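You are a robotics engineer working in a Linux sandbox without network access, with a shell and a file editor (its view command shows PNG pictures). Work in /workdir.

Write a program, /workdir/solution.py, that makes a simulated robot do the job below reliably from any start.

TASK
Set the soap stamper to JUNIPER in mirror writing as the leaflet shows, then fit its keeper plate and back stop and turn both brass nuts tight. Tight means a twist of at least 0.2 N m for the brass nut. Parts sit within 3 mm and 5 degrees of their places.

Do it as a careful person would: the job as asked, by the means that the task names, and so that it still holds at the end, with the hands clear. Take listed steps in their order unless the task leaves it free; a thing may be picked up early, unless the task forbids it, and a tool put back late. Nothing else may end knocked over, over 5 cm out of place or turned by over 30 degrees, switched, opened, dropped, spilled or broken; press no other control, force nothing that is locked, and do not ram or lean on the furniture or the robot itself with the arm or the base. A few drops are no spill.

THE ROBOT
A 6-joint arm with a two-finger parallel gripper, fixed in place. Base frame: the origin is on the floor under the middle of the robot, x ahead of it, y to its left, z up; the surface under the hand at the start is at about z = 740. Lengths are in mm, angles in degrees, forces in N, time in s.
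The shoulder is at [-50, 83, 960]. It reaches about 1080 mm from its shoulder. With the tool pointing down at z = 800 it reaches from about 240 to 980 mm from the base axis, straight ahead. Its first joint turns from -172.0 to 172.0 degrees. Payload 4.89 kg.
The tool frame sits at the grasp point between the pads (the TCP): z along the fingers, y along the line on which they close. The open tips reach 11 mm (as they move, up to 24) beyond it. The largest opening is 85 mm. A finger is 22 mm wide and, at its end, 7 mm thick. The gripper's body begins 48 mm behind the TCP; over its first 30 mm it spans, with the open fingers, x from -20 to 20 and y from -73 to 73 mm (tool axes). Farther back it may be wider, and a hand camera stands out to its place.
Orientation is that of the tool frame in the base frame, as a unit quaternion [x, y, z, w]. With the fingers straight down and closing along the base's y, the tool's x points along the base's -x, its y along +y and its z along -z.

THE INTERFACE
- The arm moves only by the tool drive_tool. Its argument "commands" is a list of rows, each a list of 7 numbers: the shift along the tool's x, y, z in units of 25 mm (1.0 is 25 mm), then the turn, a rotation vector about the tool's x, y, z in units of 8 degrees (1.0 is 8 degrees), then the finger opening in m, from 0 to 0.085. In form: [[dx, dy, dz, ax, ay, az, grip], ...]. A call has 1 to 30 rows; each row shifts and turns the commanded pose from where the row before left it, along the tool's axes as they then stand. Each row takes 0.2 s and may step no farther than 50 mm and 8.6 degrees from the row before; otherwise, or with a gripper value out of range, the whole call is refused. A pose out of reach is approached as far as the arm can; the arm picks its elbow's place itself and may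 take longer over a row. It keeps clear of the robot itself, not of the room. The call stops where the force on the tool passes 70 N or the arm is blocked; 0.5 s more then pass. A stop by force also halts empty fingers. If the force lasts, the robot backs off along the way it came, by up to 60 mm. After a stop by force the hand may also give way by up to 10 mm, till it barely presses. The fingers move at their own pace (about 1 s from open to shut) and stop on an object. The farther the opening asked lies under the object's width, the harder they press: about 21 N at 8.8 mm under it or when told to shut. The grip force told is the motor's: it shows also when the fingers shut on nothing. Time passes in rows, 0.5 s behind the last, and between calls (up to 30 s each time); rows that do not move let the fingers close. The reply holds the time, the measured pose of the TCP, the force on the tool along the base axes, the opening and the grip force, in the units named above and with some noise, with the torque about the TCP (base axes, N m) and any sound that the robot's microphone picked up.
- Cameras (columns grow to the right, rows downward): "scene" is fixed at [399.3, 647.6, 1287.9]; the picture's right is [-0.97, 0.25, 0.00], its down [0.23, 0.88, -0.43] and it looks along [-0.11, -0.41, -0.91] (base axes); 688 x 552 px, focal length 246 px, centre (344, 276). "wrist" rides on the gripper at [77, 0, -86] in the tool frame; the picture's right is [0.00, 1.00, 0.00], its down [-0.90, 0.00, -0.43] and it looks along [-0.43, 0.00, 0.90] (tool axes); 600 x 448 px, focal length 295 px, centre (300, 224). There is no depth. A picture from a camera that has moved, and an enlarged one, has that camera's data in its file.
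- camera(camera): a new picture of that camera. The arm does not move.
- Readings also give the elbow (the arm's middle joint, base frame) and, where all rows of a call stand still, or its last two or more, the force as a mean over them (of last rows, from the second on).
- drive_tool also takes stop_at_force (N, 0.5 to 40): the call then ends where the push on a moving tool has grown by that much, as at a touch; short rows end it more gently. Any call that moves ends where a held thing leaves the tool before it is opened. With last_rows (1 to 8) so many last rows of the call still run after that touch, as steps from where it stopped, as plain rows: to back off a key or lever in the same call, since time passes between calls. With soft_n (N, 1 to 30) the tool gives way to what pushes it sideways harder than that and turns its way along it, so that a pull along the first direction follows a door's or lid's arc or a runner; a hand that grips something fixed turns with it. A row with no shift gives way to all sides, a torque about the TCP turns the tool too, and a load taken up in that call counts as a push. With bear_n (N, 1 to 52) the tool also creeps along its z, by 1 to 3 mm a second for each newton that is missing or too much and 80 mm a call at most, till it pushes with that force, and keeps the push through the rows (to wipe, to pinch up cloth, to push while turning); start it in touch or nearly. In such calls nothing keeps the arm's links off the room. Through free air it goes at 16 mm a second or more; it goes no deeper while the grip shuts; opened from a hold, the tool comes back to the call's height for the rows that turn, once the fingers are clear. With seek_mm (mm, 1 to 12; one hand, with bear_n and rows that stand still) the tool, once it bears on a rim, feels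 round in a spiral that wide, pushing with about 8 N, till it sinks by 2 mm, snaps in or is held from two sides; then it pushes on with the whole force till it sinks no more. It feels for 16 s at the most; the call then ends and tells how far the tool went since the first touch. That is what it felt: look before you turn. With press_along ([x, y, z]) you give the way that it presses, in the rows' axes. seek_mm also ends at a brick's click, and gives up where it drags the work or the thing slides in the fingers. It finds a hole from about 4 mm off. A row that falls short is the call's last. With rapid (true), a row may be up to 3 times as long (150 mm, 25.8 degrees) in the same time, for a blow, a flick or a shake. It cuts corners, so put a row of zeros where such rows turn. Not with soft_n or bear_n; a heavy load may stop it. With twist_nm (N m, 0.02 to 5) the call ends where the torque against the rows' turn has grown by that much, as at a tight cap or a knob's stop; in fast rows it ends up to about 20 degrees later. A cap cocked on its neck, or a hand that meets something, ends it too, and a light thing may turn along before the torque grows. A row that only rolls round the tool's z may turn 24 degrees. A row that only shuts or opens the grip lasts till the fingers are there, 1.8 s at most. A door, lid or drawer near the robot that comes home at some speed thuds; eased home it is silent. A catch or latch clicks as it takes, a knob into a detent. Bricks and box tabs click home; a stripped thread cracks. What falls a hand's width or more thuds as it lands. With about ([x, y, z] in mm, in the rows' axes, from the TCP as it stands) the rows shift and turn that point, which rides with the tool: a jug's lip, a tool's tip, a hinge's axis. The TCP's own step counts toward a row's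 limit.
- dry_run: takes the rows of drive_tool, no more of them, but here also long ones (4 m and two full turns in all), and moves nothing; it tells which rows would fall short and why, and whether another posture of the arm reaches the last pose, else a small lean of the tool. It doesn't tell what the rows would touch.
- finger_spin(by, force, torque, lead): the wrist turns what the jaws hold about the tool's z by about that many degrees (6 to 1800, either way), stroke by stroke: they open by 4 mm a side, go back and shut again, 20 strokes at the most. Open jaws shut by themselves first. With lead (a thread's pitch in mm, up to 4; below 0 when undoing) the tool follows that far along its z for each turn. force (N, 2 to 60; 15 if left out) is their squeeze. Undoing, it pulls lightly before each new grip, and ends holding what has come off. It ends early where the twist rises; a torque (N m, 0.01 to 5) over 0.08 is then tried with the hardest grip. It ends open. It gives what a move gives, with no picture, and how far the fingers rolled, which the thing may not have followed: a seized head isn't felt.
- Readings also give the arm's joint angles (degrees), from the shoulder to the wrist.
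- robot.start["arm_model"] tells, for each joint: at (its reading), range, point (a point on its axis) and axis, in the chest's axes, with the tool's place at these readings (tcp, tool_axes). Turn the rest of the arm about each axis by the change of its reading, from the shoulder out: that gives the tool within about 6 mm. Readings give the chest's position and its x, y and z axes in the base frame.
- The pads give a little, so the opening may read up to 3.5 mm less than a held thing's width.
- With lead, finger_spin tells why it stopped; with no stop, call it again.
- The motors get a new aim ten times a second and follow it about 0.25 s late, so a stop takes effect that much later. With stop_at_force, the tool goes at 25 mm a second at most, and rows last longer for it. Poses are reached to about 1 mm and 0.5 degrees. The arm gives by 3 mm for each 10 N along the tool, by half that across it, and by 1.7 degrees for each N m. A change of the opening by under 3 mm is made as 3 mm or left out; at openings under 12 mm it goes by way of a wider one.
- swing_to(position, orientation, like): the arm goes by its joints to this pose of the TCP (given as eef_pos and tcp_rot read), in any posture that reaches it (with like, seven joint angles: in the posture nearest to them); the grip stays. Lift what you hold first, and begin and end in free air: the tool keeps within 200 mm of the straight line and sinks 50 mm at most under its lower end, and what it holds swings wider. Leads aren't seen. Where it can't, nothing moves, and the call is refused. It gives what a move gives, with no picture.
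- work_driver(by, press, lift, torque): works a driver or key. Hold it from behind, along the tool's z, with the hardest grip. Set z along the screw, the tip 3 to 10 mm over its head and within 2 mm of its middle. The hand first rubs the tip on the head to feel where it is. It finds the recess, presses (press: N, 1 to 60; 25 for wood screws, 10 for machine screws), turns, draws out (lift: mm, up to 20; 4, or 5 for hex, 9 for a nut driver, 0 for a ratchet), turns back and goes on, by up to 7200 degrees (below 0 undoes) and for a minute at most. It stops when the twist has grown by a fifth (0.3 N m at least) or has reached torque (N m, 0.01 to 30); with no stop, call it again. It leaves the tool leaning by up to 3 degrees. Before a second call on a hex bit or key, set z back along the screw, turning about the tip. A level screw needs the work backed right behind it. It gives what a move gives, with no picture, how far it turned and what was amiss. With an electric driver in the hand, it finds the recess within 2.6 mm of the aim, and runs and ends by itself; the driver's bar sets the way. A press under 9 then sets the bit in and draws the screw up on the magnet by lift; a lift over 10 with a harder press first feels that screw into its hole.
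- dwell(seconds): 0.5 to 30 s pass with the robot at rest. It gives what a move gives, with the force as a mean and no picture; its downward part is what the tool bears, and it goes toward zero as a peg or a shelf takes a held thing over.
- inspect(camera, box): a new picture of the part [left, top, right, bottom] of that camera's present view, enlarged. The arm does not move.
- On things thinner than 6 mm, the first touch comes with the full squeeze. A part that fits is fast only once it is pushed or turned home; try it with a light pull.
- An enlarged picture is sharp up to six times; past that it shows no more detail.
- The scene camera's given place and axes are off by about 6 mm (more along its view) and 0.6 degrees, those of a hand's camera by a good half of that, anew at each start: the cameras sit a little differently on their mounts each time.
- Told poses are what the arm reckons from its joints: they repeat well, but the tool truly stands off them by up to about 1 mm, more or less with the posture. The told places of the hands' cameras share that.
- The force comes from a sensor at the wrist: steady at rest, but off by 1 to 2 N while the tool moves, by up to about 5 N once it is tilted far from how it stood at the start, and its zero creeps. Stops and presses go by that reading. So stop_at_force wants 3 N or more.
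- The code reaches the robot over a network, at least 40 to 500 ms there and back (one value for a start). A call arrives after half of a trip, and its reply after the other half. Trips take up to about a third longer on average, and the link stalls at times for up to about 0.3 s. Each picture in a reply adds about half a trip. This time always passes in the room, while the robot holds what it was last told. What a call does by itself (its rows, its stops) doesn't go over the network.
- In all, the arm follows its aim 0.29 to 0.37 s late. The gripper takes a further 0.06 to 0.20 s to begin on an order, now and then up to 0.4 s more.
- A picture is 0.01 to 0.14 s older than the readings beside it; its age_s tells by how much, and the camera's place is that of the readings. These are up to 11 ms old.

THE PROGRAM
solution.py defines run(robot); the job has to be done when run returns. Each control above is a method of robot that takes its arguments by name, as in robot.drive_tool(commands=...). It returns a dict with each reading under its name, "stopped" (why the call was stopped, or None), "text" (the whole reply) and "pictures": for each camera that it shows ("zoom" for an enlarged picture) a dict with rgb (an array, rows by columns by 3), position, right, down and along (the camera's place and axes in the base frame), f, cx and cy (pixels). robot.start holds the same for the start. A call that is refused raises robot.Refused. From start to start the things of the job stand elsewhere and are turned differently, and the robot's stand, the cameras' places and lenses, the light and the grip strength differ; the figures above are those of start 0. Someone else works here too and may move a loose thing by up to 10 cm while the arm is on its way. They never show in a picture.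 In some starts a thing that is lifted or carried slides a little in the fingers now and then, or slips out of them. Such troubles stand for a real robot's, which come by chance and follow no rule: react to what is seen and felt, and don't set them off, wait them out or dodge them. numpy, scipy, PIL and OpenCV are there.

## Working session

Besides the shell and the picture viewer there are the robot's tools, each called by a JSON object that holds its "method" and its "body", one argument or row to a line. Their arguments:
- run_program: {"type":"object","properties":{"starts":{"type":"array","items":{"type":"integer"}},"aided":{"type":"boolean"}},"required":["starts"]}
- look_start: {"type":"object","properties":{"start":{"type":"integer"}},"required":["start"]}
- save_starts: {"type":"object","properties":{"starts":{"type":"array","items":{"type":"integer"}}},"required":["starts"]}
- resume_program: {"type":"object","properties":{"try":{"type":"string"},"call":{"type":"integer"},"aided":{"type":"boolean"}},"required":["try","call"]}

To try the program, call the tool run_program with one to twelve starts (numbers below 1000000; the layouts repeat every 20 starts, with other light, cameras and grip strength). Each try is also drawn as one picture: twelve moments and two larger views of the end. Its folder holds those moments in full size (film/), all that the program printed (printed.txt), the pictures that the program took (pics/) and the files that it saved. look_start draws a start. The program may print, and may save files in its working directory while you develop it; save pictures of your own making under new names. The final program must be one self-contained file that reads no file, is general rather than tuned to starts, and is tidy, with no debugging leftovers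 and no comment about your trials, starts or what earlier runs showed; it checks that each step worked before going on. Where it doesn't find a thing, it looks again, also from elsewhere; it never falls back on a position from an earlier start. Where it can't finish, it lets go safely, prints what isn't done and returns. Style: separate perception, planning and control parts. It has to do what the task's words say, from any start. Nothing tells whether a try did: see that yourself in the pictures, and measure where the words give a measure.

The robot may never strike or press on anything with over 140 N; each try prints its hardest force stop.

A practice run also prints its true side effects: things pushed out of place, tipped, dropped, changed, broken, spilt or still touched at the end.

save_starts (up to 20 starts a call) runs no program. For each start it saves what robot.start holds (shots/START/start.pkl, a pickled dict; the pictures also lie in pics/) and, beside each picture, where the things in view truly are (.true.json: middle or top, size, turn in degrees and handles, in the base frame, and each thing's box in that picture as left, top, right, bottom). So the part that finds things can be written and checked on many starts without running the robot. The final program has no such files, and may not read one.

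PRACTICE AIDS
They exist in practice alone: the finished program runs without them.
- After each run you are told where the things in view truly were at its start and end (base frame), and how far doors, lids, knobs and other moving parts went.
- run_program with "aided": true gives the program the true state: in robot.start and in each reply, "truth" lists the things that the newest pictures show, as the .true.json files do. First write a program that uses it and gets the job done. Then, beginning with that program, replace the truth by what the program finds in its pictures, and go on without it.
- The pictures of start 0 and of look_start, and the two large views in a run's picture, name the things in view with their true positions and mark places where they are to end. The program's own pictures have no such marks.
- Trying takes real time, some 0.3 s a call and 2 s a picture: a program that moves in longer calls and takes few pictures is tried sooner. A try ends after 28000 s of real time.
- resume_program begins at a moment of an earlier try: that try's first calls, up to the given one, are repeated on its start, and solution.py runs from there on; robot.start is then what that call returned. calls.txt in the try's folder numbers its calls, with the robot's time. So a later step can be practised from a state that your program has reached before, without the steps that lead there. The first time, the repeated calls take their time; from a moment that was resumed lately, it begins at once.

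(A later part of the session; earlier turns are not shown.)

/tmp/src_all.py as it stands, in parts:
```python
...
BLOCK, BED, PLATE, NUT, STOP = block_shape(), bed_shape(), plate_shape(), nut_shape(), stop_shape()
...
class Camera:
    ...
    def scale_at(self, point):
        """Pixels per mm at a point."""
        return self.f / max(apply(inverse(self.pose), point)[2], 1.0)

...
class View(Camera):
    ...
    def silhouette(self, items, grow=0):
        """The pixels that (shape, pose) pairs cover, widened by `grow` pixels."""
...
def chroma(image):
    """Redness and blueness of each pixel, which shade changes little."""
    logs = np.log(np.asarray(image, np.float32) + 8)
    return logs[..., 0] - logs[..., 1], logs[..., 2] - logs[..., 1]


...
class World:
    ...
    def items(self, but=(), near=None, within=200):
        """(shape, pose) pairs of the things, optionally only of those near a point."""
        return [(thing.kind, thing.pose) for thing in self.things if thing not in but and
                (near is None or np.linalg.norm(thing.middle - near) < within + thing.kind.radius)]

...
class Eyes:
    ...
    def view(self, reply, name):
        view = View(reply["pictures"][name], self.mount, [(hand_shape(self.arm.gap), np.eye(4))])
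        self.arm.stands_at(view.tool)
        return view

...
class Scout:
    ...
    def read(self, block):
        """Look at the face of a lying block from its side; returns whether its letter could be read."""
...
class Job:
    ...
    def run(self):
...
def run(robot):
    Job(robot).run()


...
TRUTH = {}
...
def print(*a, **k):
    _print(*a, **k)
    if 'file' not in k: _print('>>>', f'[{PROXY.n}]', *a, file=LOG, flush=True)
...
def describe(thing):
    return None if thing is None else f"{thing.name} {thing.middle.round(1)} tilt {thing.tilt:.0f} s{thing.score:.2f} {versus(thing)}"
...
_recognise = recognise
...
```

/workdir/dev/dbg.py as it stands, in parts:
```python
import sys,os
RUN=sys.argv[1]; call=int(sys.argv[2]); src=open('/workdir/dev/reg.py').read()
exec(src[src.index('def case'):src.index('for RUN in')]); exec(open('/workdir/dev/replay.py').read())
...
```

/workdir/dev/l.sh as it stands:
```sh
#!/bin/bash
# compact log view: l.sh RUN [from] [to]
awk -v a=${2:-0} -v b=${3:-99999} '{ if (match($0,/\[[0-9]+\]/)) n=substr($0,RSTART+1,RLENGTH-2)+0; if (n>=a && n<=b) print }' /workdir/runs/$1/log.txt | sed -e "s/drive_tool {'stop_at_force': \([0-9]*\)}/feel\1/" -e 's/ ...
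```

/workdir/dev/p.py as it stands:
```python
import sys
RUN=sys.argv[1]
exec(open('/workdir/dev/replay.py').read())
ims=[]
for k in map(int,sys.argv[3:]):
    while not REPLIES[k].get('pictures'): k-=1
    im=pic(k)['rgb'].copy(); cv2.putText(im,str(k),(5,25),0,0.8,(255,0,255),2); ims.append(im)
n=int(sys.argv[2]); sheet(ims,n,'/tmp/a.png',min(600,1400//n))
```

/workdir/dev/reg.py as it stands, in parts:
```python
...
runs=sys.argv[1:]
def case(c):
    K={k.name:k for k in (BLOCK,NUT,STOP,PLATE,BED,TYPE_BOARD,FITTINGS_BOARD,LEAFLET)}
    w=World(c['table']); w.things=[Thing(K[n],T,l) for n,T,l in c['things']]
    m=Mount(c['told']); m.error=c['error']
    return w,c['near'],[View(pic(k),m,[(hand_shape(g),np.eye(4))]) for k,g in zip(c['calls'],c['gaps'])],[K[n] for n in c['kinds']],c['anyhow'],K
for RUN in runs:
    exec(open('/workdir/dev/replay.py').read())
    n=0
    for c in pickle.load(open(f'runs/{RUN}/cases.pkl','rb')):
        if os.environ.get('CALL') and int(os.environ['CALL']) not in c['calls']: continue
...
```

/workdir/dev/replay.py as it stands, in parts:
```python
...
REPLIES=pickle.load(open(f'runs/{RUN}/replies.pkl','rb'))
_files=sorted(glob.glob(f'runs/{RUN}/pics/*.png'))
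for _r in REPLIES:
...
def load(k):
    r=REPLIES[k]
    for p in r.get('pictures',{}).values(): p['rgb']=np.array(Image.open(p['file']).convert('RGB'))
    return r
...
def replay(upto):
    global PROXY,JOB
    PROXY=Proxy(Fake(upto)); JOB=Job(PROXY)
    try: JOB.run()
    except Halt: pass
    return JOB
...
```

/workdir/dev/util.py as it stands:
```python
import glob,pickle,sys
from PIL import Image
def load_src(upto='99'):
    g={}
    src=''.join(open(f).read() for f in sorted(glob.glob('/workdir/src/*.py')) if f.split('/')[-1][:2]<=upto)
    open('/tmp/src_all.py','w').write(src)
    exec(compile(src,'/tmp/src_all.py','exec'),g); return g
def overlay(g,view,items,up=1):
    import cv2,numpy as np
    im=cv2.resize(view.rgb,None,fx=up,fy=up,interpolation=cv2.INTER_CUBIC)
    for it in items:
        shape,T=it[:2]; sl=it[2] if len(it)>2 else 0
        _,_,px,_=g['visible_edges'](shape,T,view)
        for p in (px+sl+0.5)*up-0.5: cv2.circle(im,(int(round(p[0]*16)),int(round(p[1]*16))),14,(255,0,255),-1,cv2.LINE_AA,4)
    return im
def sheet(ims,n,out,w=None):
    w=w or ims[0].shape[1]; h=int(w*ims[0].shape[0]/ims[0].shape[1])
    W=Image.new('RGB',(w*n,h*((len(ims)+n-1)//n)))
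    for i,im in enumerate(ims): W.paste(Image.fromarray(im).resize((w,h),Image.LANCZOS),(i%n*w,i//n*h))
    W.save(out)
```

View /tmp/a.png

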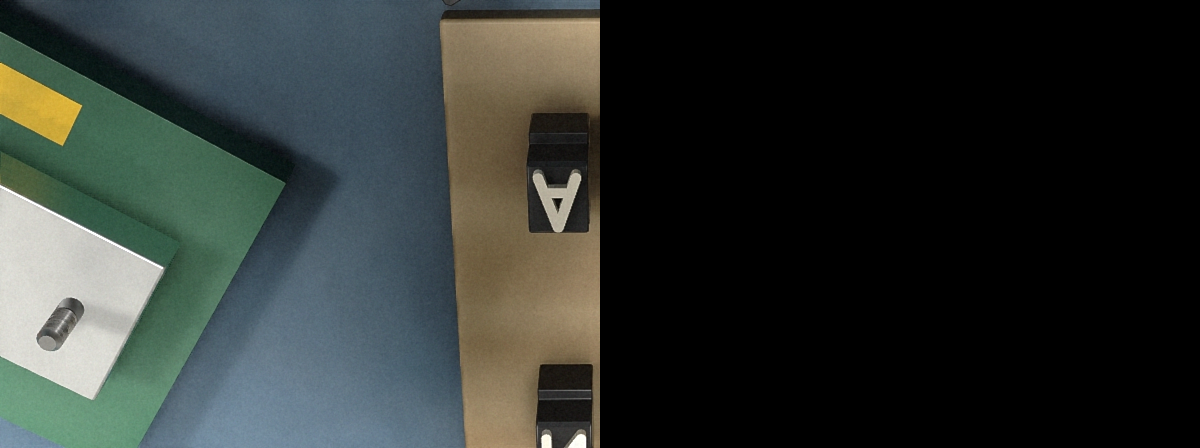

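{"method": "run_program", "body": {
  "starts": [40,41,42,44,46,47,48,49,50,52,54,56],
  "aided": true
}}

```text
start 40: the program ran to its end; ended at 11009 s after 5883 calls; force stops 0; side effects: none; picture: runs/016_start40/film.png
truly, at the start (base frame, mm): stamp bed middle [616.0, 337.0, 762.0], turned -46.0 degrees; letter j block middle [546.0, 698.0, 752.0], turned -108.0 degrees; letter u block middle [645.0, 695.0, 763.0], turned 47.0 degrees; letter n block middle [685.0, 498.0, 763.0], turned -90.0 degrees; letter i block middle [626.0, 547.0, 763.0], turned -170.0 degrees; letter p block middle [564.0, 731.0, 754.0], turned 64.0 degrees; letter e block middle [585.0, 592.0, 763.0], turned 77.0 degrees; letter r block middle [548.0, 630.0, 752.0], turned -88.0 degrees; keeper plate middle [611.0, 44.0, 764.0], turned -90.0 degrees; back stop middle [691.0, 44.0, 776.0], turned -90.0 degrees; brass nut middle [691.0, 141.0, 758.0], turned 90.0 degrees; brass nut middle [678.0, -41.0, 758.0], turned -119.0 degrees; fittings board middle [651.0, 44.0, 750.0], turned -90.0 degrees; soap stamper leaflet middle [865.0, 309.0, 873.0], turned -86.0 degrees; letter a block middle [615.0, 498.0, 763.0], turned -90.0 degrees
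truly, at the end (base frame, mm): stamp bed middle [616.0, 337.0, 762.0], turned -46.0 degrees; letter j block middle [646.0, 307.0, 768.0], turned -46.0 degrees; letter u block middle [636.0, 317.0, 768.0], turned -46.0 degrees; letter n block middle [685.0, 498.0, 763.0], turned -90.0 degrees; letter i block middle [626.0, 547.0, 763.0], turned -170.0 degrees; letter p block middle [564.0, 731.0, 754.0], turned 64.0 degrees; letter e block middle [585.0, 592.0, 763.0], turned 77.0 degrees; letter r block middle [548.0, 630.0, 752.0], turned -88.0 degrees; keeper plate middle [611.0, 44.0, 764.0], turned -90.0 degrees; back stop middle [691.0, 44.0, 776.0], turned -90.0 degrees; brass nut middle [691.0, 141.0, 758.0], turned 90.0 degrees; brass nut middle [678.0, -41.0, 758.0], turned -119.0 degrees; letter l block middle [615.0, 636.0, 763.0], turned -90.0 degrees; type board middle [650.0, 590.0, 744.0], turned -90.0 degrees; letter a block middle [615.0, 498.0, 763.0], turned -90.0 degrees; letter t block middle [685.0, 590.0, 763.0], turned -90.0 degrees
Mishap: it is not to be found
Mishap: it is not to be found
Mishap: it is not to be found
Mishap: it is not to be found
Mishap: it is not to be found
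Mishap: it is not to be found
Mishap: it is not to be found
Mishap: it is not to be found
Mishap: it is not to be found
Mishap: it is not to be found
Mishap: it is not to be found
Mishap: it is not to be found
Mishap: it is not to be found
Mishap: it is not to be found
Not done: the block N is not in place; the block I is not in place; the block P is not in place; the block E is not in place; the block R is not in place; the keeper plate is not in place; the right nut is not in place; the left nut is not in place; the back stop is not in place; the right nut is not tight; the left nut is not tight

start 41: the program ran to its end; ended at 872 s after 390 calls; force stops 0; side effects: none; picture: runs/016_start41/film.png
truly, at the start (base frame, mm): stamp bed middle [554.0, 161.0, 762.0], turned -122.0 degrees; letter j block middle [539.0, 385.0, 763.0], turned 152.0 degrees; letter u block middle [562.0, 555.0, 763.0], turned 98.0 degrees; letter n block middle [635.0, 348.0, 763.0], turned -90.0 degrees; letter i block middle [592.0, 422.0, 763.0], turned 131.0 degrees; letter p block middle [511.0, 546.0, 754.0], turned -129.0 degrees; letter e block middle [619.0, 494.0, 763.0], turned -24.0 degrees; letter r block middle [508.0, 326.0, 747.0], turned -70.0 degrees; keeper plate middle [560.0, -100.0, 764.0], turned -90.0 degrees; back stop middle [640.0, -100.0, 776.0], turned -90.0 degrees; brass nut middle [618.0, -175.0, 758.0], turned -146.0 degrees; brass nut middle [595.0, -233.0, 749.0], turned -73.0 degrees; letter l block middle [565.0, 486.0, 763.0], turned -90.0 degrees
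truly, at the end (base frame, mm): stamp bed middle [554.0, 161.0, 762.0], turned -122.0 degrees; letter j block middle [531.0, 125.0, 768.0], turned -122.0 degrees; letter u block middle [538.0, 137.0, 768.0], turned -122.0 degrees; letter n block middle [546.0, 149.0, 768.0], turned 58.0 degrees; letter i block middle [553.0, 161.0, 768.0], turned -122.0 degrees; letter p block middle [560.0, 173.0, 768.0], turned -122.0 degrees; letter e block middle [568.0, 185.0, 768.0], turned -122.0 degrees; letter r block middle [576.0, 197.0, 768.0], turned -122.0 degrees; keeper plate middle [554.0, 162.0, 771.0], turned 58.0 degrees; back stop middle [585.0, 142.0, 769.0], turned 58.0 degrees; brass nut middle [511.0, 94.0, 783.0], turned 169.0 degrees; brass nut middle [596.0, 229.0, 783.0], turned 31.0 degrees; letter a block middle [565.0, 348.0, 763.0], turned -90.0 degrees; type board middle [600.0, 440.0, 744.0], turned -90.0 degrees; letter l block middle [565.0, 486.0, 763.0], turned -90.0 degrees; letter t block middle [635.0, 440.0, 763.0], turned -90.0 degrees
Mishap: the fingers met something at the nut
Mishap: the nut is not where it was
The stamper is set and its nuts are tight.

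start 42: the program ran to its end; ended at 964 s after 448 calls; force stops 0; side effects: none; picture: runs/016_start42/film.png
truly, at the start (base frame, mm): stamp bed middle [766.0, 172.0, 762.0], turned -78.0 degrees; letter j block middle [769.0, 506.0, 763.0], turned -141.0 degrees; letter n block middle [654.0, 422.0, 747.0], turned 43.0 degrees; letter i block middle [746.0, 454.0, 763.0], turned 70.0 degrees; letter p block middle [704.0, 582.0, 754.0], turned -134.0 degrees; letter e block middle [652.0, 517.0, 747.0], turned -102.0 degrees; letter r block middle [753.0, 347.0, 763.0], turned -93.0 degrees; keeper plate middle [708.0, -85.0, 764.0], turned -95.0 degrees; back stop middle [787.0, -93.0, 776.0], turned -95.0 degrees; brass nut middle [796.0, 4.0, 758.0], turned 85.0 degrees; brass nut middle [778.0, -189.0, 758.0], turned 85.0 degrees; letter a block middle [715.0, 348.0, 763.0], turned -90.0 degrees; letter l block middle [715.0, 486.0, 763.0], turned -90.0 degrees; type board middle [750.0, 440.0, 744.0], turned -90.0 degrees; letter t block middle [785.0, 440.0, 763.0], turned -90.0 degrees
truly, at the end (base frame, mm): stamp bed middle [766.0, 172.0, 762.0], turned -78.0 degrees; letter j block middle [775.0, 130.0, 768.0], turned -78.0 degrees; letter u block middle [772.0, 144.0, 768.0], turned -78.0 degrees; letter n block middle [769.0, 158.0, 768.0], turned -78.0 degrees; letter i block middle [766.0, 172.0, 768.0], turned 102.0 degrees; letter p block middle [763.0, 185.0, 768.0], turned -78.0 degrees; letter e block middle [760.0, 199.0, 768.0], turned -78.0 degrees; letter r block middle [758.0, 213.0, 768.0], turned -79.0 degrees; keeper plate middle [766.0, 172.0, 771.0], turned 102.0 degrees; back stop middle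 [802.0, 180.0, 769.0], turned 102.0 degrees; brass nut middle [782.0, 94.0, 783.0], turned 39.0 degrees; brass nut middle [749.0, 251.0, 783.0], turned 63.0 degrees; letter a block middle [715.0, 348.0, 763.0], turned -90.0 degrees
The stamper is set and its nuts are tight.

start 44: the program ran to its end; ended at 226 s after 123 calls; force stops 0; side effects: none; picture: runs/016_start44/film.png
truly, at the start (base frame, mm): stamp bed middle [649.0, 209.0, 762.0], turned 180.0 degrees; letter j block middle [560.0, 477.0, 747.0], turned 21.0 degrees; letter u block middle [616.0, 619.0, 763.0], turned 139.0 degrees; letter n block middle [566.0, 513.0, 754.0], turned -166.0 degrees; letter i block middle [615.0, 540.0, 763.0], turned -90.0 degrees; letter e block middle [658.0, 629.0, 763.0], turned 99.0 degrees; letter r block middle [615.0, 494.0, 763.0], turned -90.0 degrees; keeper plate middle [615.0, 16.0, 764.0], turned -93.0 degrees; back stop middle [695.0, 12.0, 776.0], turned -93.0 degrees; brass nut middle [671.0, 107.0, 758.0], turned 64.0 degrees; brass nut middle [694.0, -125.0, 753.0], turned -180.0 degrees; letter a block middle [615.0, 448.0, 763.0], turned -90.0 degrees; letter l block middle [615.0, 586.0, 763.0], turned -90.0 degrees; type board middle [650.0, 540.0, 744.0], turned -90.0 degrees; letter t block middle [685.0, 540.0, 763.0], turned -90.0 degrees
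truly, at the end (base frame, mm): stamp bed middle [649.0, 209.0, 762.0], turned 180.0 degrees; letter j block middle [560.0, 477.0, 747.0], turned 21.0 degrees; letter u block middle [616.0, 619.0, 763.0], turned 139.0 degrees; letter n block middle [566.0, 513.0, 754.0], turned -166.0 degrees; letter i block middle [615.0, 540.0, 763.0], turned -90.0 degrees; letter p block middle [682.0, 683.0, 747.0], turned 170.0 degrees; letter e block middle [658.0, 629.0, 763.0], turned 99.0 degrees; letter r block middle [615.0, 494.0, 763.0], turned -90.0 degrees; keeper plate middle [615.0, 16.0, 764.0], turned -93.0 degrees; back stop middle [695.0, 12.0, 776.0], turned -93.0 degrees; brass nut middle [671.0, 107.0, 758.0], turned 64.0 degrees; brass nut middle [694.0, -125.0, 753.0], turned -180.0 degrees; letter a block middle [615.0, 448.0, 763.0], turned -90.0 degrees; letter l block middle [615.0, 586.0, 763.0], turned -90.0 degrees; type board middle [650.0, 540.0, 744.0], turned -90.0 degrees; letter t block middle [685.0, 540.0, 763.0], turned -90.0 degrees
Mishap: the block J cannot be reached
Mishap: the block J cannot be reached
Mishap: the block J cannot be reached
Mishap: the block J cannot be reached
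Mishap: the block J cannot be reached
Mishap: the block J cannot be reached
Mishap: the block J cannot be reached
Not done: the block J is not in place; the block U is not in place; the block N is not in place; the block I is not in place; the block P is not in place; the block E is not in place; the block R is not in place; the keeper plate is not in place; the right nut is not in place; the left nut is not in place; the back stop is not in place; the right nut is not tight; the left nut is not tight

start 46: the program ran to its end; ended at 1012 s after 409 calls; force stops 0; side effects: none; picture: runs/016_start46/film.png
truly, at the start (base frame, mm): stamp bed middle [562.0, 153.0, 762.0], turned 163.0 degrees; letter j block middle [682.0, 426.0, 763.0], turned 55.0 degrees; letter u block middle [613.0, 527.0, 754.0], turned -79.0 degrees; letter n block middle [564.0, 464.0, 747.0], turned 0.0 degrees; letter i block middle [561.0, 372.0, 754.0], turned 105.0 degrees; letter p block middle [660.0, 502.0, 763.0], turned 150.0 degrees; letter e block middle [674.0, 314.0, 763.0], turned -176.0 degrees; letter r block middle [609.0, 348.0, 763.0], turned 74.0 degrees; keeper plate middle [610.0, -150.0, 764.0], turned -90.0 degrees; back stop middle [562.0, -193.0, 765.0], turned -89.0 degrees; brass nut middle [690.0, -53.0, 758.0], turned 90.0 degrees; brass nut middle [690.0, -247.0, 758.0], turned 90.0 degrees; letter l block middle [624.0, 430.0, 763.0], turned -92.0 degrees; letter a block middle [619.0, 292.0, 763.0], turned -92.0 degrees; type board middle [657.0, 383.0, 744.0], turned -92.0 degrees; letter t block middle [692.0, 381.0, 763.0], turned -92.0 degrees
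truly, at the end (base frame, mm): stamp bed middle [562.0, 153.0, 762.0], turned 163.0 degrees; letter j block middle [521.0, 166.0, 768.0], turned 163.0 degrees; letter u block middle [534.0, 161.0, 768.0], turned 163.0 degrees; letter n block middle [548.0, 157.0, 768.0], turned 163.0 degrees; letter i block middle [561.0, 153.0, 768.0], turned 163.0 degrees; letter p block middle [574.0, 149.0, 768.0], turned 163.0 degrees; letter e block middle [588.0, 145.0, 768.0], turned 163.0 degrees; letter r block middle [602.0, 140.0, 768.0], turned 162.0 degrees; keeper plate middle [562.0, 153.0, 771.0], turned 163.0 degrees; back stop middle [551.0, 117.0, 769.0], turned -18.0 degrees; brass nut middle [485.0, 176.0, 783.0], turned 100.0 degrees; brass nut middle [638.0, 129.0, 783.0], turned 82.0 degrees; letter a block middle [619.0, 292.0, 763.0], turned -92.0 degrees; type board middle [657.0, 383.0, 744.0], turned -92.0 degrees; letter l block middle [624.0, 430.0, 763.0], turned -92.0 degrees; letter t block middle [692.0, 381.0, 763.0], turned -92.0 degrees
The stamper is set and its nuts are tight.

start 47: the program ran to its end; ended at 1909 s after 630 calls; force stops 1, the hardest at 70 N; side effects: none; picture: runs/016_start47/film.png
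truly, at the start (base frame, mm): stamp bed middle [703.0, 213.0, 762.0], turned 108.0 degrees; letter i block middle [716.0, 415.0, 763.0], turned 34.0 degrees; keeper plate middle [660.0, -50.0, 764.0], turned -90.0 degrees; back stop middle [709.0, -42.0, 774.0], turned -90.0 degrees; brass nut middle [740.0, 47.0, 758.0], turned 90.0 degrees; brass nut middle [641.0, -189.0, 749.0], turned -94.0 degrees; face cloth middle [661.0, -357.0, 760.0], its own corners [[681.0, -283.0, 745.0], [605.0, -346.0, 743.0], [639.0, -500.0, 743.0], [757.0, -296.0, 745.0]], 35% lying open; fittings board middle [700.0, -50.0, 750.0], turned -90.0 degrees
truly, at the end (base frame, mm): stamp bed middle [698.0, 212.0, 762.0], turned 111.0 degrees; letter j block middle [683.0, 251.0, 768.0], turned 111.0 degrees; letter u block middle [687.0, 238.0, 768.0], turned 111.0 degrees; letter n block middle [693.0, 225.0, 768.0], turned -69.0 degrees; keeper plate middle [698.0, 213.0, 771.0], turned -69.0 degrees; back stop middle [664.0, 199.0, 769.0], turned 111.0 degrees; brass nut middle [669.0, 287.0, 783.0], turned 93.0 degrees; brass nut middle [726.0, 138.0, 785.0], turned -50.0 degrees; letter a block middle [665.0, 398.0, 763.0], turned -90.0 degrees; letter l block middle [665.0, 536.0, 763.0], turned -90.0 degrees; type board middle [700.0, 490.0, 744.0], turned -90.0 degrees; letter t block middle [735.0, 490.0, 763.0], turned -90.0 degrees
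Mishap: the nut is not on its stud
Mishap: the nut slipped from the fingers
Mishap: the nut slipped from the fingers
Mishap: the nut slipped from the fingers
Mishap: the nut slipped from the fingers
Mishap: the nut slipped from the fingers
Mishap: the nut slipped from the fingers
Mishap: the nut slipped from the fingers
Mishap: the nut slipped from the fingers
Mishap: the nut slipped from the fingers
Mishap: the nut slipped from the fingers
Mishap: the nut slipped from the fingers
Mishap: the nut slipped from the fingers
Mishap: the nut slipped from the fingers
Not done: the right nut is not in place; the right nut is not tight; the left nut is not tight

start 48: the program ran to its end; ended at 995 s after 470 calls; force stops 0; side effects: none; picture: runs/016_start48/film.png
truly, at the start (base frame, mm): stamp bed middle [685.0, 311.0, 762.0], turned -169.0 degrees; letter j block middle [701.0, 680.0, 754.0], turned -65.0 degrees; letter n block middle [743.0, 476.0, 763.0], turned 65.0 degrees; letter i block middle [639.0, 680.0, 754.0], turned -110.0 degrees; letter p block middle [598.0, 614.0, 747.0], turned 18.0 degrees; letter e block middle [619.0, 501.0, 754.0], turned 175.0 degrees; letter r block middle [596.0, 441.0, 747.0], turned -123.0 degrees; keeper plate middle [650.0, 17.0, 764.0], turned -100.0 degrees; back stop middle [695.0, -13.0, 774.0], turned -89.0 degrees; brass nut middle [722.0, 105.0, 758.0], turned 114.0 degrees; brass nut middle [697.0, -140.0, 753.0], turned 173.0 degrees; letter a block middle [665.0, 448.0, 763.0], turned -90.0 degrees; letter l block middle [665.0, 586.0, 763.0], turned -90.0 degrees; type board middle [700.0, 540.0, 744.0], turned -90.0 degrees; letter t block middle [735.0, 540.0, 763.0],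 turned -90.0 degrees
truly, at the end (base frame, mm): stamp bed middle [685.0, 310.0, 762.0], turned -169.0 degrees; letter j block middle [643.0, 302.0, 768.0], turned -169.0 degrees; letter u block middle [657.0, 305.0, 768.0], turned -169.0 degrees; letter n block middle [671.0, 307.0, 768.0], turned 11.0 degrees; letter i block middle [685.0, 311.0, 768.0], turned -169.0 degrees; letter p block middle [698.0, 313.0, 768.0], turned -169.0 degrees; letter e block middle [713.0, 316.0, 768.0], turned -170.0 degrees; letter r block middle [727.0, 319.0, 768.0], turned -169.0 degrees; keeper plate middle [686.0, 310.0, 771.0], turned -169.0 degrees; back stop middle [693.0, 274.0, 769.0], turned -169.0 degrees; brass nut middle [607.0, 295.0, 783.0], turned 152.0 degrees; brass nut middle [764.0, 326.0, 783.0], turned 97.0 degrees; letter l block middle [665.0, 586.0, 763.0], turned -90.0 degrees; type board middle [700.0, 540.0, 744.0], turned -90.0 degrees
Mishap: the block J slipped from the fingers
The stamper is set and its nuts are tight.

start 49: the program ran to its end; ended at 1074 s after 496 calls; force stops 0; side effects: none; picture: runs/016_start49/film.png
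truly, at the start (base frame, mm): stamp bed middle [542.0, 259.0, 762.0], turned 21.0 degrees; letter j block middle [511.0, 613.0, 754.0], turned 66.0 degrees; letter u block middle [587.0, 648.0, 752.0], turned -166.0 degrees; letter n block middle [512.0, 456.0, 747.0], turned -176.0 degrees; letter i block middle [511.0, 550.0, 754.0], turned 10.0 degrees; letter p block middle [608.0, 570.0, 763.0], turned 24.0 degrees; letter e block middle [645.0, 605.0, 763.0], turned -14.0 degrees; letter r block middle [503.0, 490.0, 752.0], turned -95.0 degrees; keeper plate middle [560.0, -50.0, 764.0], turned -90.0 degrees; back stop middle [604.0, -3.0, 774.0], turned -93.0 degrees; brass nut middle [640.0, 47.0, 758.0], turned 90.0 degrees; brass nut middle [603.0, -180.0, 750.0], turned 55.0 degrees; letter l block middle [565.0, 536.0, 763.0], turned -90.0 degrees; letter a block middle [565.0, 398.0, 763.0], turned -90.0 degrees; type board middle [600.0, 490.0, 744.0], turned -90.0 degrees; letter t block middle [635.0, 490.0, 763.0], turned -90.0 degrees
truly, at the end (base frame, mm): stamp bed middle [542.0, 259.0, 762.0], turned 21.0 degrees; letter j block middle [582.0, 274.0, 768.0], turned 21.0 degrees; letter u block middle [569.0, 270.0, 768.0], turned 21.0 degrees; letter n block middle [556.0, 264.0, 768.0], turned -159.0 degrees; letter i block middle [543.0, 259.0, 768.0], turned 21.0 degrees; letter p block middle [530.0, 254.0, 768.0], turned 21.0 degrees; letter e block middle [517.0, 250.0, 768.0], turned 21.0 degrees; letter r block middle [504.0, 244.0, 768.0], turned 21.0 degrees; keeper plate middle [543.0, 259.0, 771.0], turned -159.0 degrees; back stop middle [528.0, 294.0, 769.0], turned -159.0 degrees; brass nut middle [617.0, 288.0, 783.0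], turned 92.0 degrees; brass nut middle [468.0, 230.0, 783.0], turned 51.0 degrees; letter a block middle [565.0, 398.0, 763.0], turned -90.0 degrees; type board middle [600.0, 490.0, 744.0], turned -90.0 degrees; letter t block middle [635.0, 490.0, 763.0], turned -90.0 degrees; letter l block middle [565.0, 536.0, 763.0], turned -90.0 degrees
Mishap: the fingers met something at the nut
Mishap: the fingers met something at the nut
Mishap: the fingers met something at the nut
The stamper is set and its nuts are tight.

start 50: the simulator could not run this start; take another

start 52: the program ran to its end; ended at 339 s after 175 calls; force stops 0; side effects: none; picture: runs/016_start52/film.png
truly, at the start (base frame, mm): stamp bed middle [603.0, 279.0, 762.0], turned -14.0 degrees; letter j block middle [607.0, 554.0, 747.0], turned -123.0 degrees; letter u block middle [716.0, 736.0, 747.0], turned -132.0 degrees; letter n block middle [735.0, 498.0, 763.0], turned -90.0 degrees; letter i block middle [730.0, 674.0, 763.0], turned -114.0 degrees; letter p block middle [611.0, 720.0, 754.0], turned -50.0 degrees; letter e block middle [688.0, 574.0, 763.0], turned -83.0 degrees; letter r block middle [674.0, 671.0, 763.0], turned -16.0 degrees; keeper plate middle [660.0, 50.0, 764.0], turned -90.0 degrees; back stop middle [751.0, -25.0, 756.0], turned -178.0 degrees; brass nut middle [739.0, 132.0, 758.0], turned 46.0 degrees; brass nut middle [750.0, -97.0, 753.0], turned 7.0 degrees
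truly, at the end (base frame, mm): stamp bed middle [603.0, 279.0, 762.0], turned -14.0 degrees; letter j block middle [607.0, 554.0, 747.0], turned -123.0 degrees; letter u block middle [716.0, 736.0, 747.0], turned -132.0 degrees; letter n block middle [735.0, 498.0, 763.0], turned -90.0 degrees; letter i block middle [730.0, 674.0, 763.0], turned -114.0 degrees; letter p block middle [611.0, 720.0, 754.0], turned -50.0 degrees; letter e block middle [688.0, 574.0, 763.0], turned -83.0 degrees; letter r block middle [674.0, 671.0, 763.0], turned -16.0 degrees; keeper plate middle [660.0, 50.0, 764.0], turned -90.0 degrees; back stop middle [751.0, -25.0, 756.0], turned -178.0 degrees; brass nut middle [739.0, 132.0, 758.0], turned 46.0 degrees; brass nut middle [750.0, -97.0, 753.0], turned 7.0 degrees; letter l block middle [665.0, 636.0, 763.0], turned -90.0 degrees; type board middle [700.0, 590.0, 744.0], turned -90.0 degrees; letter a block middle [665.0, 498.0, 763.0], turned -90.0 degrees; letter t block middle [735.0, 590.0, 763.0], turned -90.0 degrees
Mishap: the block cannot be reached
Mishap: the block cannot be reached
Mishap: the block cannot be reached
Mishap: the block cannot be reached
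Mishap: the block cannot be reached
Mishap: the block cannot be reached
Mishap: the block cannot be reached
Mishap: the block cannot be reached
Mishap: the block cannot be reached
Mishap: the block cannot be reached
Mishap: the block cannot be reached
Mishap: the block cannot be reached
Mishap: the block cannot be reached
Mishap: the block cannot be reached
Not done: the block J is not in place; the block U is not in place; the block N is not in place; the block I is not in place; the block P is not in place; the block E is not in place; the block R is not in place; the keeper plate is not in place; the right nut is not in place; the left nut is not in place; the back stop is not in place; the right nut is not tight; the left nut is not tight

start 54: the program ran to its end; ended at 1006 s after 398 calls; force stops 0; side effects: none; picture: runs/016_start54/film.png
truly, at the start (base frame, mm): stamp bed middle [545.0, 233.0, 762.0], turned 158.0 degrees; letter j block middle [499.0, 562.0, 747.0], turned -65.0 degrees; letter u block middle [554.0, 462.0, 763.0], turned -89.0 degrees; letter n block middle [541.0, 428.0, 763.0], turned 89.0 degrees; letter i block middle [596.0, 485.0, 763.0], turned -18.0 degrees; letter p block middle [633.0, 531.0, 763.0], turned -31.0 degrees; letter e block middle [510.0, 478.0, 757.0], turned 101.0 degrees; letter r block middle [545.0, 632.0, 754.0], turned 65.0 degrees; keeper plate middle [560.0, -50.0, 764.0], turned -90.0 degrees; back stop middle [641.0, -24.0, 776.0], turned 151.0 degrees; brass nut middle [640.0, 47.0, 758.0], turned 90.0 degrees; brass nut middle [491.0, -228.0, 749.0], turned -156.0 degrees; fittings board middle [600.0, -50.0, 750.0], turned -90.0 degrees; soap stamper leaflet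 middle [823.0, 345.0, 873.0], turned -101.0 degrees; letter a block middle [562.0, 387.0, 763.0], turned -90.0 degrees
truly, at the end (base frame, mm): stamp bed middle [545.0, 232.0, 762.0], turned 158.0 degrees; letter j block middle [505.0, 248.0, 768.0], turned 158.0 degrees; letter u block middle [518.0, 243.0, 768.0], turned 158.0 degrees; letter n block middle [531.0, 238.0, 768.0], turned -22.0 degrees; letter i block middle [544.0, 233.0, 768.0], turned -22.0 degrees; letter p block middle [557.0, 227.0, 768.0], turned 158.0 degrees; letter e block middle [570.0, 222.0, 768.0], turned 158.0 degrees; letter r block middle [584.0, 216.0, 768.0], turned 158.0 degrees; keeper plate middle [545.0, 232.0, 771.0], turned 158.0 degrees; back stop middle [531.0, 198.0, 769.0], turned 158.0 degrees; brass nut middle [471.0, 262.0, 783.0], turned 18.0 degrees; brass nut middle [619.0, 202.0, 783.0], turned -144.0 degrees; letter a block middle [562.0, 387.0, 763.0], turned -90.0 degrees; fittings board middle [600.0, -50.0, 750.0], turned -90.0 degrees; type board middle [597.0, 480.0, 744.0], turned -90.0 degrees; letter t block middle [632.0, 480.0, 763.0], turned -90.0 degrees
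Mishap: the fingers missed the block N
The stamper is set and its nuts are tight.

start 56: the program ran to its end; ended at 1529 s after 516 calls; force stops 0; side effects: none; picture: runs/016_start56/film.png
truly, at the start (base frame, mm): stamp bed middle [567.0, 168.0, 762.0], turned -111.0 degrees; letter j block middle [650.0, 479.0, 763.0], turned 64.0 degrees; letter u block middle [596.0, 541.0, 763.0], turned -51.0 degrees; letter n block middle [623.0, 405.0, 763.0], turned 122.0 degrees; letter p block middle [627.0, 630.0, 752.0], turned 18.0 degrees; letter e block middle [688.0, 380.0, 763.0], turned 32.0 degrees; letter r block middle [530.0, 420.0, 752.0], turned -87.0 degrees; keeper plate middle [610.0, -89.0, 764.0], turned -92.0 degrees; back stop middle [636.0, -233.0, 765.0], turned 2.0 degrees; brass nut middle [664.0, -74.0, 758.0], turned 173.0 degrees; brass nut middle [692.0, -169.0, 758.0], turned -131.0 degrees; fittings board middle [650.0, -90.0, 750.0], turned -92.0 degrees; letter a block middle [604.0, 348.0, 763.0], turned -90.0 degrees; soap stamper leaflet middle [875.0, 241.0, 873.0], turned -94.0 degrees
truly, at the end (base frame, mm): stamp bed middle [567.0, 168.0, 762.0], turned -111.0 degrees; letter j block middle [551.0, 129.0, 768.0], turned -111.0 degrees; letter u block middle [556.0, 142.0, 768.0], turned -111.0 degrees; letter n block middle [561.0, 155.0, 768.0], turned -111.0 degrees; letter i block middle [566.0, 168.0, 768.0], turned -112.0 degrees; letter p block middle [572.0, 181.0, 768.0], turned -111.0 degrees; letter e block middle [577.0, 194.0, 768.0], turned -111.0 degrees; letter r block middle [582.0, 208.0, 768.0], turned -112.0 degrees; keeper plate middle [566.0, 169.0, 771.0], turned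 -111.0 degrees; back stop middle [601.0, 155.0, 769.0], turned 69.0 degrees; brass nut middle [596.0, 243.0, 783.0], turned 174.0 degrees; brass nut middle [538.0, 94.0, 783.0], turned -123.0 degrees; letter a block middle [604.0, 348.0, 763.0], turned -90.0 degrees; letter l block middle [604.0, 486.0, 763.0], turned -90.0 degrees; type board middle [639.0, 441.0, 744.0], turned -90.0 degrees; letter t block middle [674.0, 441.0, 763.0], turned -90.0 degrees
Mishap: the fingers met something at the block J
Mishap: the row leaves no room for the last block
The stamper is set and its nuts are tight.
```

```bash
cd /workdir
W=140 dev/l.sh 016_start40 0 150 | grep -v -e 'feel' -e ' at \[' -e '\] bed' -e '\] load' | head -70
```

```text
[23] look_over [639. -36. 750.] ()
[26] glance nut [676.3 -40.7 758. ] tilt 0 s0.84 ~brass nut d=[-1.69 0.35 0.02] tilt 0 dyaw 112.8 sure
[27] glance nut [689.5 141.1 757.5] tilt 0 s0.91 ~brass nut d=[-1.52 0.14 -0.47] tilt 0 dyaw -90.5 sure
[30] glance back stop [688.9 44.1 775.4] tilt 0 s0.85 ~back stop d=[-2.07 0.14 -0.59] tilt 0 dyaw -179.9 
[36] examine [689. 44. 775.] -> back stop [689.9 44.3 775.2] tilt 0 s0.84 ~back stop d=[-1.14 0.28 -0.85] tilt 0 dyaw -180.0
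[36] look_over [639. 124. 750.] ()
[42] look_over [639. 510. 744.] ()
[45] glance block A [613.9 497.7 762. ] tilt 0 s0.87 ~letter a d=[-1.12 -0.31 -0.98] tilt 0 dyaw 0.5 sure
[50] glance block E [583.9 591.7 761.5] tilt 0 s0.84 ~letter e d=[-1.07 -0.29 -1.47] tilt 0 dyaw -1.2 sure
[51] glance block [547.3 630.2 751.4] tilt 90 s0.74 ~letter r d=[-0.71 0.18 -0.63] tilt 90 dyaw -0.4 
[52] glance block [544.7 697.6 751.4] tilt 90 s0.90 ~letter j d=[-1.28 -0.35 -0.62] tilt 90 dyaw 0.1 
[60] examine [545. 698. 751.] -> block J [544.9 698. 751.4] tilt 90 s0.86 ~letter j d=[-1.09 -0.01 -0.58] tilt 90 dyaw -0.3
[64] examine [547. 630. 751.] -> block R [547.4 630.3 751.4] tilt 90 s0.87 ~letter r d=[-0.58 0.33 -0.55] tilt 90 dyaw -0.4
[64] look_over [639. 670. 744.] ()
[67] glance block P [562.2 731.2 753. ] tilt 0 s0.84 ~letter p d=[-1.83 0.18 -0.95] tilt 0 dyaw -0.7 sure
[69] leaflet [903.7 310.7 838.5] tilt 62 s0.92 ~soap stam d=[ 38.72 1.74 -34.48] tilt 0 dyaw -0.8 sure
[69] keeper plate [610. 43.9 763.3] tilt 0 s0.84 ~keeper pl d=[-1.03 -0.05 -0.74] tilt 0 dyaw -179.9 sure
[69] type board [648.9 589.5 743.8] tilt 0 s0.94 ~type boar d=[-1.15 -0.49 -0.21] tilt 0 dyaw 179.9 sure
[69] fittings board [649.4 43.7 749.8] tilt 0 s0.70 ~fittings d=[-1.62 -0.27 -0.17] tilt 0 dyaw 0.0 sure
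[69] dismissed 18
[69] TAKE block J [544.9 698. 751.4] tilt 90 s0.86 ~letter j d=[-1.09 -0.01 -0.58] tilt 90 dyaw -0.3 lean 30 w14.0 o25.0 cpu 32
[71] track block J [544.3 698.2 751.5] tilt 90 s0.88 ~letter j d=[-1.71 0.17 -0.54] tilt 90 dyaw -0.8 
[76] SET [390. 624. 740.] lean 60
[83] lose block J [390. 623.8 754.8] tilt 0 s0.88 ~letter j d=[ 0.01 -1.18 0.83] tilt 0 dyaw 0.3
[84] glance block J [388.6 624.5 753.1] tilt 0 s0.81 ~letter j d=[-1.39 -0.52 -0.92] tilt 0 dyaw -0.3 sure
[84] TAKE block J [388.6 624.5 753.1] tilt 0 s0.81 ~letter j d=[-1.39 -0.52 -0.92] tilt 0 dyaw -0.3 lean 0 w18.0 o34.0 cpu 33
[86] track block J [389. 624.2 753.2] tilt 0 s0.86 ~letter j d=[-1.05 -0.83 -0.8 ] tilt 0 dyaw -0.2 
[107] track block J [644.3 307.1 767.1] tilt 0 s0.90 ~letter j d=[-1.69 0.07 -0.89] tilt 0 dyaw -0.3 [42.53 0.15 14.03] r[ 0. 0. -0.4]
[107] look_over [390. 624. 740.] (180, 1)
[110] glance block L [613.5 635.1 761.5] tilt 0 s0.84 ~letter l d=[-1.49 -0.95 -1.47] tilt 0 dyaw -0.2 sure
[110] look_over [390. 624. 740.] (110, 1)
[112] look_over [390. 624. 740.] (250, 2)
[114] look_over [639. -36. 750.] (180, 1)
[121] look_over [639. 124. 750.] (180, 1)
[127] look_over [639. 510. 744.] (180, 1)
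[137] glance block [598.2 361.6 765.1] tilt 106 s0.52 ~stamp bed d=[-17.81 24.64 3.09] tilt 0 dyaw 90.2 
[145] examine [598. 362. 765.] -> None
[145] look_over [639. 670. 744.] (180, 1)
[149] look_over [ 370. -160. 740.] (180, 1)
```

```bash
cd /workdir && grep -n "letter n" runs/016_start40/log.txt | cut -c1-150 | head -12; grep -c . runs/016_start40/log.txt; du -sh runs/* | tail -14; df -h /workdir | tail -1
```

```text
1477
52M	runs/015_start5
48M	runs/015_start7
1.2G	runs/016_start40
45M	runs/016_start41
48M	runs/016_start42
29M	runs/016_start44
66M	runs/016_start46
69M	runs/016_start47
49M	runs/016_start48
50M	runs/016_start49
664M	runs/016_start50
32M	runs/016_start52
51M	runs/016_start54
60M	runs/016_start56
/dev/vda        252G  4.6G   77G   6% /
```

```bash
cd /workdir && rm -rf runs/016_start50/pics && python dev/p.py 016_start40 3 44 46 47 48 49 68 && python - <<'EOF'
import pickle
C=pickle.load(open('/workdir/runs/016_start40/cases.pkl','rb'))
pickle.dump([c for c in C if c['calls'][0]<260],open('/workdir/runs/016_start40/cases.pkl','wb'))
for c in C[:40]: print(c['calls'],c['near'].round(),c['result'] and (c['result'][0],c['result'][2],round(c['result'][3],2)), end='; ')
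EOF
```

```text
[26] [670. -41. 761.] ('nut', None, np.float64(0.84)); [27] [682. 132. 760.] ('nut', None, np.float64(0.91)); [28] [ 572. -158.  752.] None; [29] [ 604. -160.  752.] None; [30] [732.  20. 752.] ('back stop', None, np.float64(0.85)); [31] [613.  83. 760.] None; [32] [602. -57. 761.] None; [34, 36] [689.  44. 775.] ('back stop', None, np.float64(0.84)); [39] [834.  75. 752.] None; [40] [611.   5. 761.] None; [41] [679. -16. 761.] None; [42] [583.   5. 761.] None; [45] [612. 499. 761.] ('block', 'A', np.float64(0.87)); [46] [612. 637. 760.] None; [47] [682. 590. 760.] None; [48] [627. 547. 761.] None; [49] [682. 498. 761.] None; [50] [588. 592. 760.] ('block', 'E', np.float64(0.84)); [51] [545. 626. 752.] ('block', None, np.float64(0.74)); [52] [539. 697. 752.] ('block', None, np.float64(0.9)); [53] [646. 686. 760.] None; [54] [524. 416. 752.] None; [55] [592. 444. 752.] None; [56] [550. 443. 752.] None; [58, 60] [545. 698. 751.] ('block', 'J', np.float64(0.86)); [62, 64] [547. 630. 751.] ('block', 'R', np.float64(0.87)); [67] [562. 731. 752.] ('block', 'P', np.float64(0.84)); [68] [593. 615. 760.] None; [69] [570. 672. 752.] None; [84] [390. 624. 753.] ('block', 'J', np.float64(0.81)); [110] [613. 637. 760.] ('block', 'L', np.float64(0.84)); [117] [ 575. -159.  752.] None; [118] [ 603. -159.  752.] None; [119] [608. -58. 761.] None; [120] [693. -15. 761.] None; [121] [611.  86. 760.] None; [124] [834.  75. 752.] None; [125] [610.   5. 761.] None; [126] [617. 340. 766.] None; [127] [679. -17. 761.] None; 
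```

View /tmp/a.png

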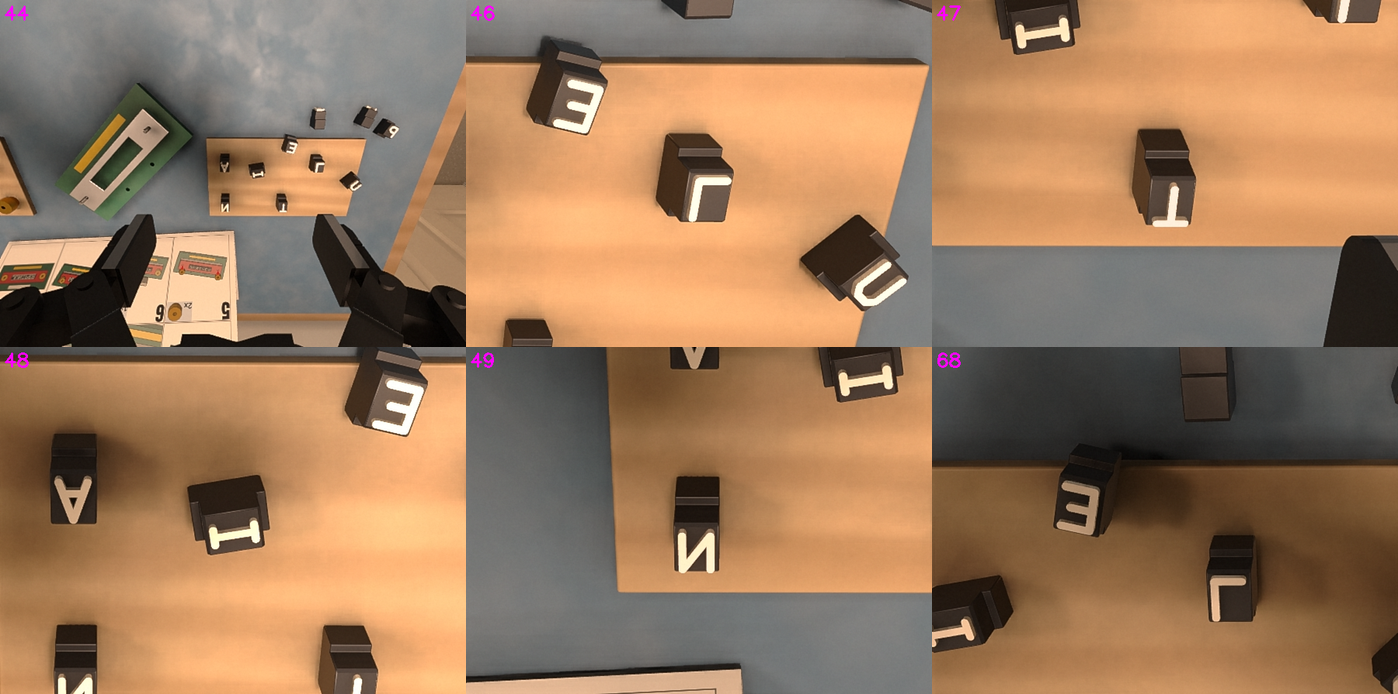

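```bash
cd /workdir && cat > dev/col.py <<'EOF'
import sys,os,glob
src=open('/workdir/dev/reg.py').read()
exec(src[src.index('def case'):src.index('for RUN in')])
def feats(shape,T,view):
    inside = view.silhouette([(shape, T)], -1) & ~view.silhouette(view.screens, 2)
    around = view.silhouette([(shape, T)], 8 * view.scale_at(T[:3, 3])) & ~inside
    red, blue = chroma(view.smooth[inside]); light = view.smooth[inside].mean(1); bg = np.median(view.smooth[around].mean(1))
    if shape is BLOCK: return [np.median(red-blue),np.percentile(light,30)/bg, np.median(red), np.median(blue)]
    if shape is NUT: return [np.percentile(-blue,85),np.median(light),np.median(red)]
    if shape is STOP: return [np.percentile(np.hypot(red,blue),60),np.percentile(light,70)/bg]
for RUN in sys.argv[1:]:
    exec(open('/workdir/dev/replay.py').read())
    out={}
    for c in pickle.load(open(f'runs/{RUN}/cases.pkl','rb')):
        o=c['result']
        if o and o[3]>0.7:
            w,near,views,kinds,anyhow,K=case(c)
            if K[o[0]] is not PLATE: out.setdefault(o[0][:5],[]).append(feats(K[o[0]],o[1],views[0]))
    _print(RUN[4:],*[f"{k} {np.min(v,0).round(2)}..{np.max(v,0).round(2)}" for k,v in sorted(out.items())])
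EOF
python dev/col.py 016_start4{0,1,2,4,6,7,8,9} 016_start5{2,4,6} 015_start{1,3,5,7} | tr -s ' '
```

```text
start40 back [0.32 1.75]..[0.32 1.99] block [-0. 0.22 -0.01 -0.37]..[ 0.7 0.94 0.32 -0.01] nut [ 1.46 86.44 0.42]..[ 1.68 99.39 0.42]
start41 back [0.14 2.02]..[0.14 2.03] block [-0.13 0.18 -0.09 -0.15]..[0.23 0.76 0.08 0.04] nut [ 1.22 77.95 0.25]..[ 1.3 117.27 0.26]
start42 back [0.1 1.98]..[0.1 1.99] block [-0.18 0.17 -0.11 -0.16]..[0.25 0.82 0.09 0.07] nut [ 1.27 89.47 0.23]..[ 1.51 122.58 0.23]
start44 back [0.09 1.73]..[0.1 2.15] block [-0.05 0.2 -0.03 -0.09]..[0.14 0.88 0.05 0.03] nut [ 1.22 56.55 0.21]..[ 1.43 94.27 0.25]
start46 back [0.05 1.95]..[0.11 2.74] block [-0.31 0.16 -0.16 -0.12]..[0.18 0.7 0.05 0.14] nut [ 1.25 74. 0.21]..[ 1.41 94.27 0.22]
start47 back [0.09 1.71]..[0.11 2.53] block [-0.15 0.18 -0.11 -0.18]..[0.26 0.44 0.08 0.04] nut [ 1.27 73.01 0.23]..[ 1.53 103.75 0.25]
start48 back [0.07 1.63]..[0.11 2.33] block [-0.09 0.17 -0.07 -0.17]..[0.27 0.88 0.09 0.02] nut [ 1.23 53.38 0.21]..[ 1.47 102.18 0.25]
start49 back [0.05 1.81]..[0.06 2.17] block [-0.25 0.13 -0.15 -0.14]..[0.21 0.84 0.06 0.1 ] nut [ 1.04 105.15 0.11]..[ 1.19 187.78 0.22]
start52 back [0.04 1.26]..[0.2 2.3] block [-0.31 0.21 -0.13 -0.06]..[0.11 0.84 0.05 0.17] nut [ 1.13 52.21 0.18]..[ 1.36 98.93 0.2 ]
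start54 back [0.11 1.42]..[0.12 1.89] block [-0.21 0.13 -0.17 -0.14]..[0.14 0.68 0.01 0.04] nut [ 1.17 93.45 0.14]..[ 1.31 144.97 0.19]
start56 back [0.03 1.89]..[0.06 2.64] block [-0.09 0.14 -0.03 -0.09]..[0.19 0.8 0.09 0.08] nut [ 1.2 78.93 0.25]..[ 1.24 102.81 0.25]
start1 back [0.12 1.81]..[0.12 1.98] block [-0.05 0.2 -0.02 -0.12]..[0.19 0.81 0.08 0.02] nut [ 1.23 104.82 0.25]..[ 1.27 118.95 0.26]
start3 back [0.1 1.25]..[0.31 2.18] block [-0.13 0.2 -0.06 -0.09]..[0.17 0.73 0.07 0.06] nut [ 1.24 84.48 0.25]..[ 1.24 85.46 0.25]
start5 back [0.06 1.91]..[0.07 2.16] block [-0.24 0.16 -0.13 -0.08]..[0.11 0.86 0.03 0.11] nut [ 1.21 90.1 0.22]..[ 1.49 95.63 0.23]
start7 back [0.09 1.76]..[0.09 1.76] block [-0.13 0.21 -0.07 -0.17]..[0.3 0.36 0.12 0.05] nut [ 1.24 85.79 0.26]..[ 1.31 104.64 0.27]
```

```bash
cd /workdir && sed -i "s#^_files=sorted(glob.glob(f'runs/{RUN}/pics/\*.png'))#_files=sorted(glob.glob(f'runs/{RUN}/pics/*.png'),key=lambda f:(int(os.path.basename(f).split('_')[0]),f))#" dev/replay.py && cat > /tmp/t.py <<'EOF'
import sys,os
src=open('/workdir/dev/col.py').read(); exec(src[:src.index("for RUN in sys")])
RUN='016_start40'; exec(open('/workdir/dev/replay.py').read())
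colour_suits=lambda *a: True
for c in pickle.load(open(f'runs/{RUN}/cases.pkl','rb'))[:36]:
    *args,K=case(c); t=_recognise(*args); TRUTH=dict(enumerate(c['truth']))
    if t: _print(c['calls'],describe(t)[:75],np.round(feats(t.kind,t.pose,args[2][0]),2))
EOF
python /tmp/t.py | tr -s ' '
```

```text
[26] nut [676.3 -40.7 758. ] tilt 0 s0.84 ~brass nut d=[-1.69 0.35 0.02] tilt [ 1.46 86.44 0.42]
[27] nut [689.5 141.1 757.5] tilt 0 s0.91 ~brass nut d=[-1.52 0.14 -0.47] tilt [ 1.68 99.39 0.42]
[30] back stop [688.9 44.1 775.4] tilt 0 s0.85 ~back stop d=[-2.07 0.14 -0.59] [0.32 1.99]
[31] back stop [591.2 33.7 780.9] tilt 0 s0.76 ~keeper pl d=[-19.81 -10.25 16. [1.14 1.06]
[34, 36] back stop [689.9 44.3 775.2] tilt 0 s0.84 ~back stop d=[-1.14 0.28 -0.85] [0.32 1.75]
[45] block A [613.9 497.7 762. ] tilt 0 s0.87 ~letter a d=[-1.12 -0.31 -0.98] t [ 0.41 0.3 0.21 -0.21]
[46] block L [614.1 635.7 761.5] tilt 0 s0.90 ~letter l d=[-0.93 -0.27 -1.46] t [ 0.47 0.27 0.25 -0.23]
[47] block T [683.8 589.4 762.1] tilt 0 s0.88 ~letter t d=[-1.23 -0.6 -0.91] t [ 0.48 0.27 0.25 -0.23]
[48] block I [624.8 546.5 762.1] tilt 0 s0.90 ~letter i d=[-1.19 -0.47 -0.9 ] t [ 0.43 0.22 0.23 -0.21]
[49] block N [683.9 497.6 762.1] tilt 0 s0.85 ~letter n d=[-1.12 -0.37 -0.95] t [ 0.44 0.19 0.23 -0.21]
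[50] block E [583.9 591.7 761.5] tilt 0 s0.84 ~letter e d=[-1.07 -0.29 -1.47] t [ 0.33 0.28 0.18 -0.15]
[51] block [547.3 630.2 751.4] tilt 90 s0.74 ~letter r d=[-0.71 0.18 -0.63] ti [ 0.3 0.39 0.17 -0.13]
[52] block [544.7 697.6 751.4] tilt 90 s0.90 ~letter j d=[-1.28 -0.35 -0.62] ti [ 0.29 0.22 0.16 -0.12]
[53] block U [644.1 694.5 761.6] tilt 0 s0.82 ~letter u d=[-0.93 -0.52 -1.42] t [ 0.61 0.23 0.3 -0.31]
[58, 60] block J [544.9 698. 751.4] tilt 90 s0.86 ~letter j d=[-1.09 -0.01 -0.58] [ 0.35 0.55 0.19 -0.16]
[62, 64] block R [547.4 630.3 751.4] tilt 90 s0.87 ~letter r d=[-0.58 0.33 -0.55] [ 0.36 0.54 0.19 -0.17]
[67] block P [562.2 731.2 753. ] tilt 0 s0.84 ~letter p d=[-1.83 0.18 -0.95] t [ 0.19 0.41 0.1 -0.1 ]
[84] block J [388.6 624.5 753.1] tilt 0 s0.81 ~letter j d=[-1.39 -0.52 -0.92] t [ 0.23 0.16 0.11 -0.1 ]
[110] block L [613.5 635.1 761.5] tilt 0 s0.84 ~letter l d=[-1.49 -0.95 -1.47] t [ 0.42 0.18 0.22 -0.2 ]
```

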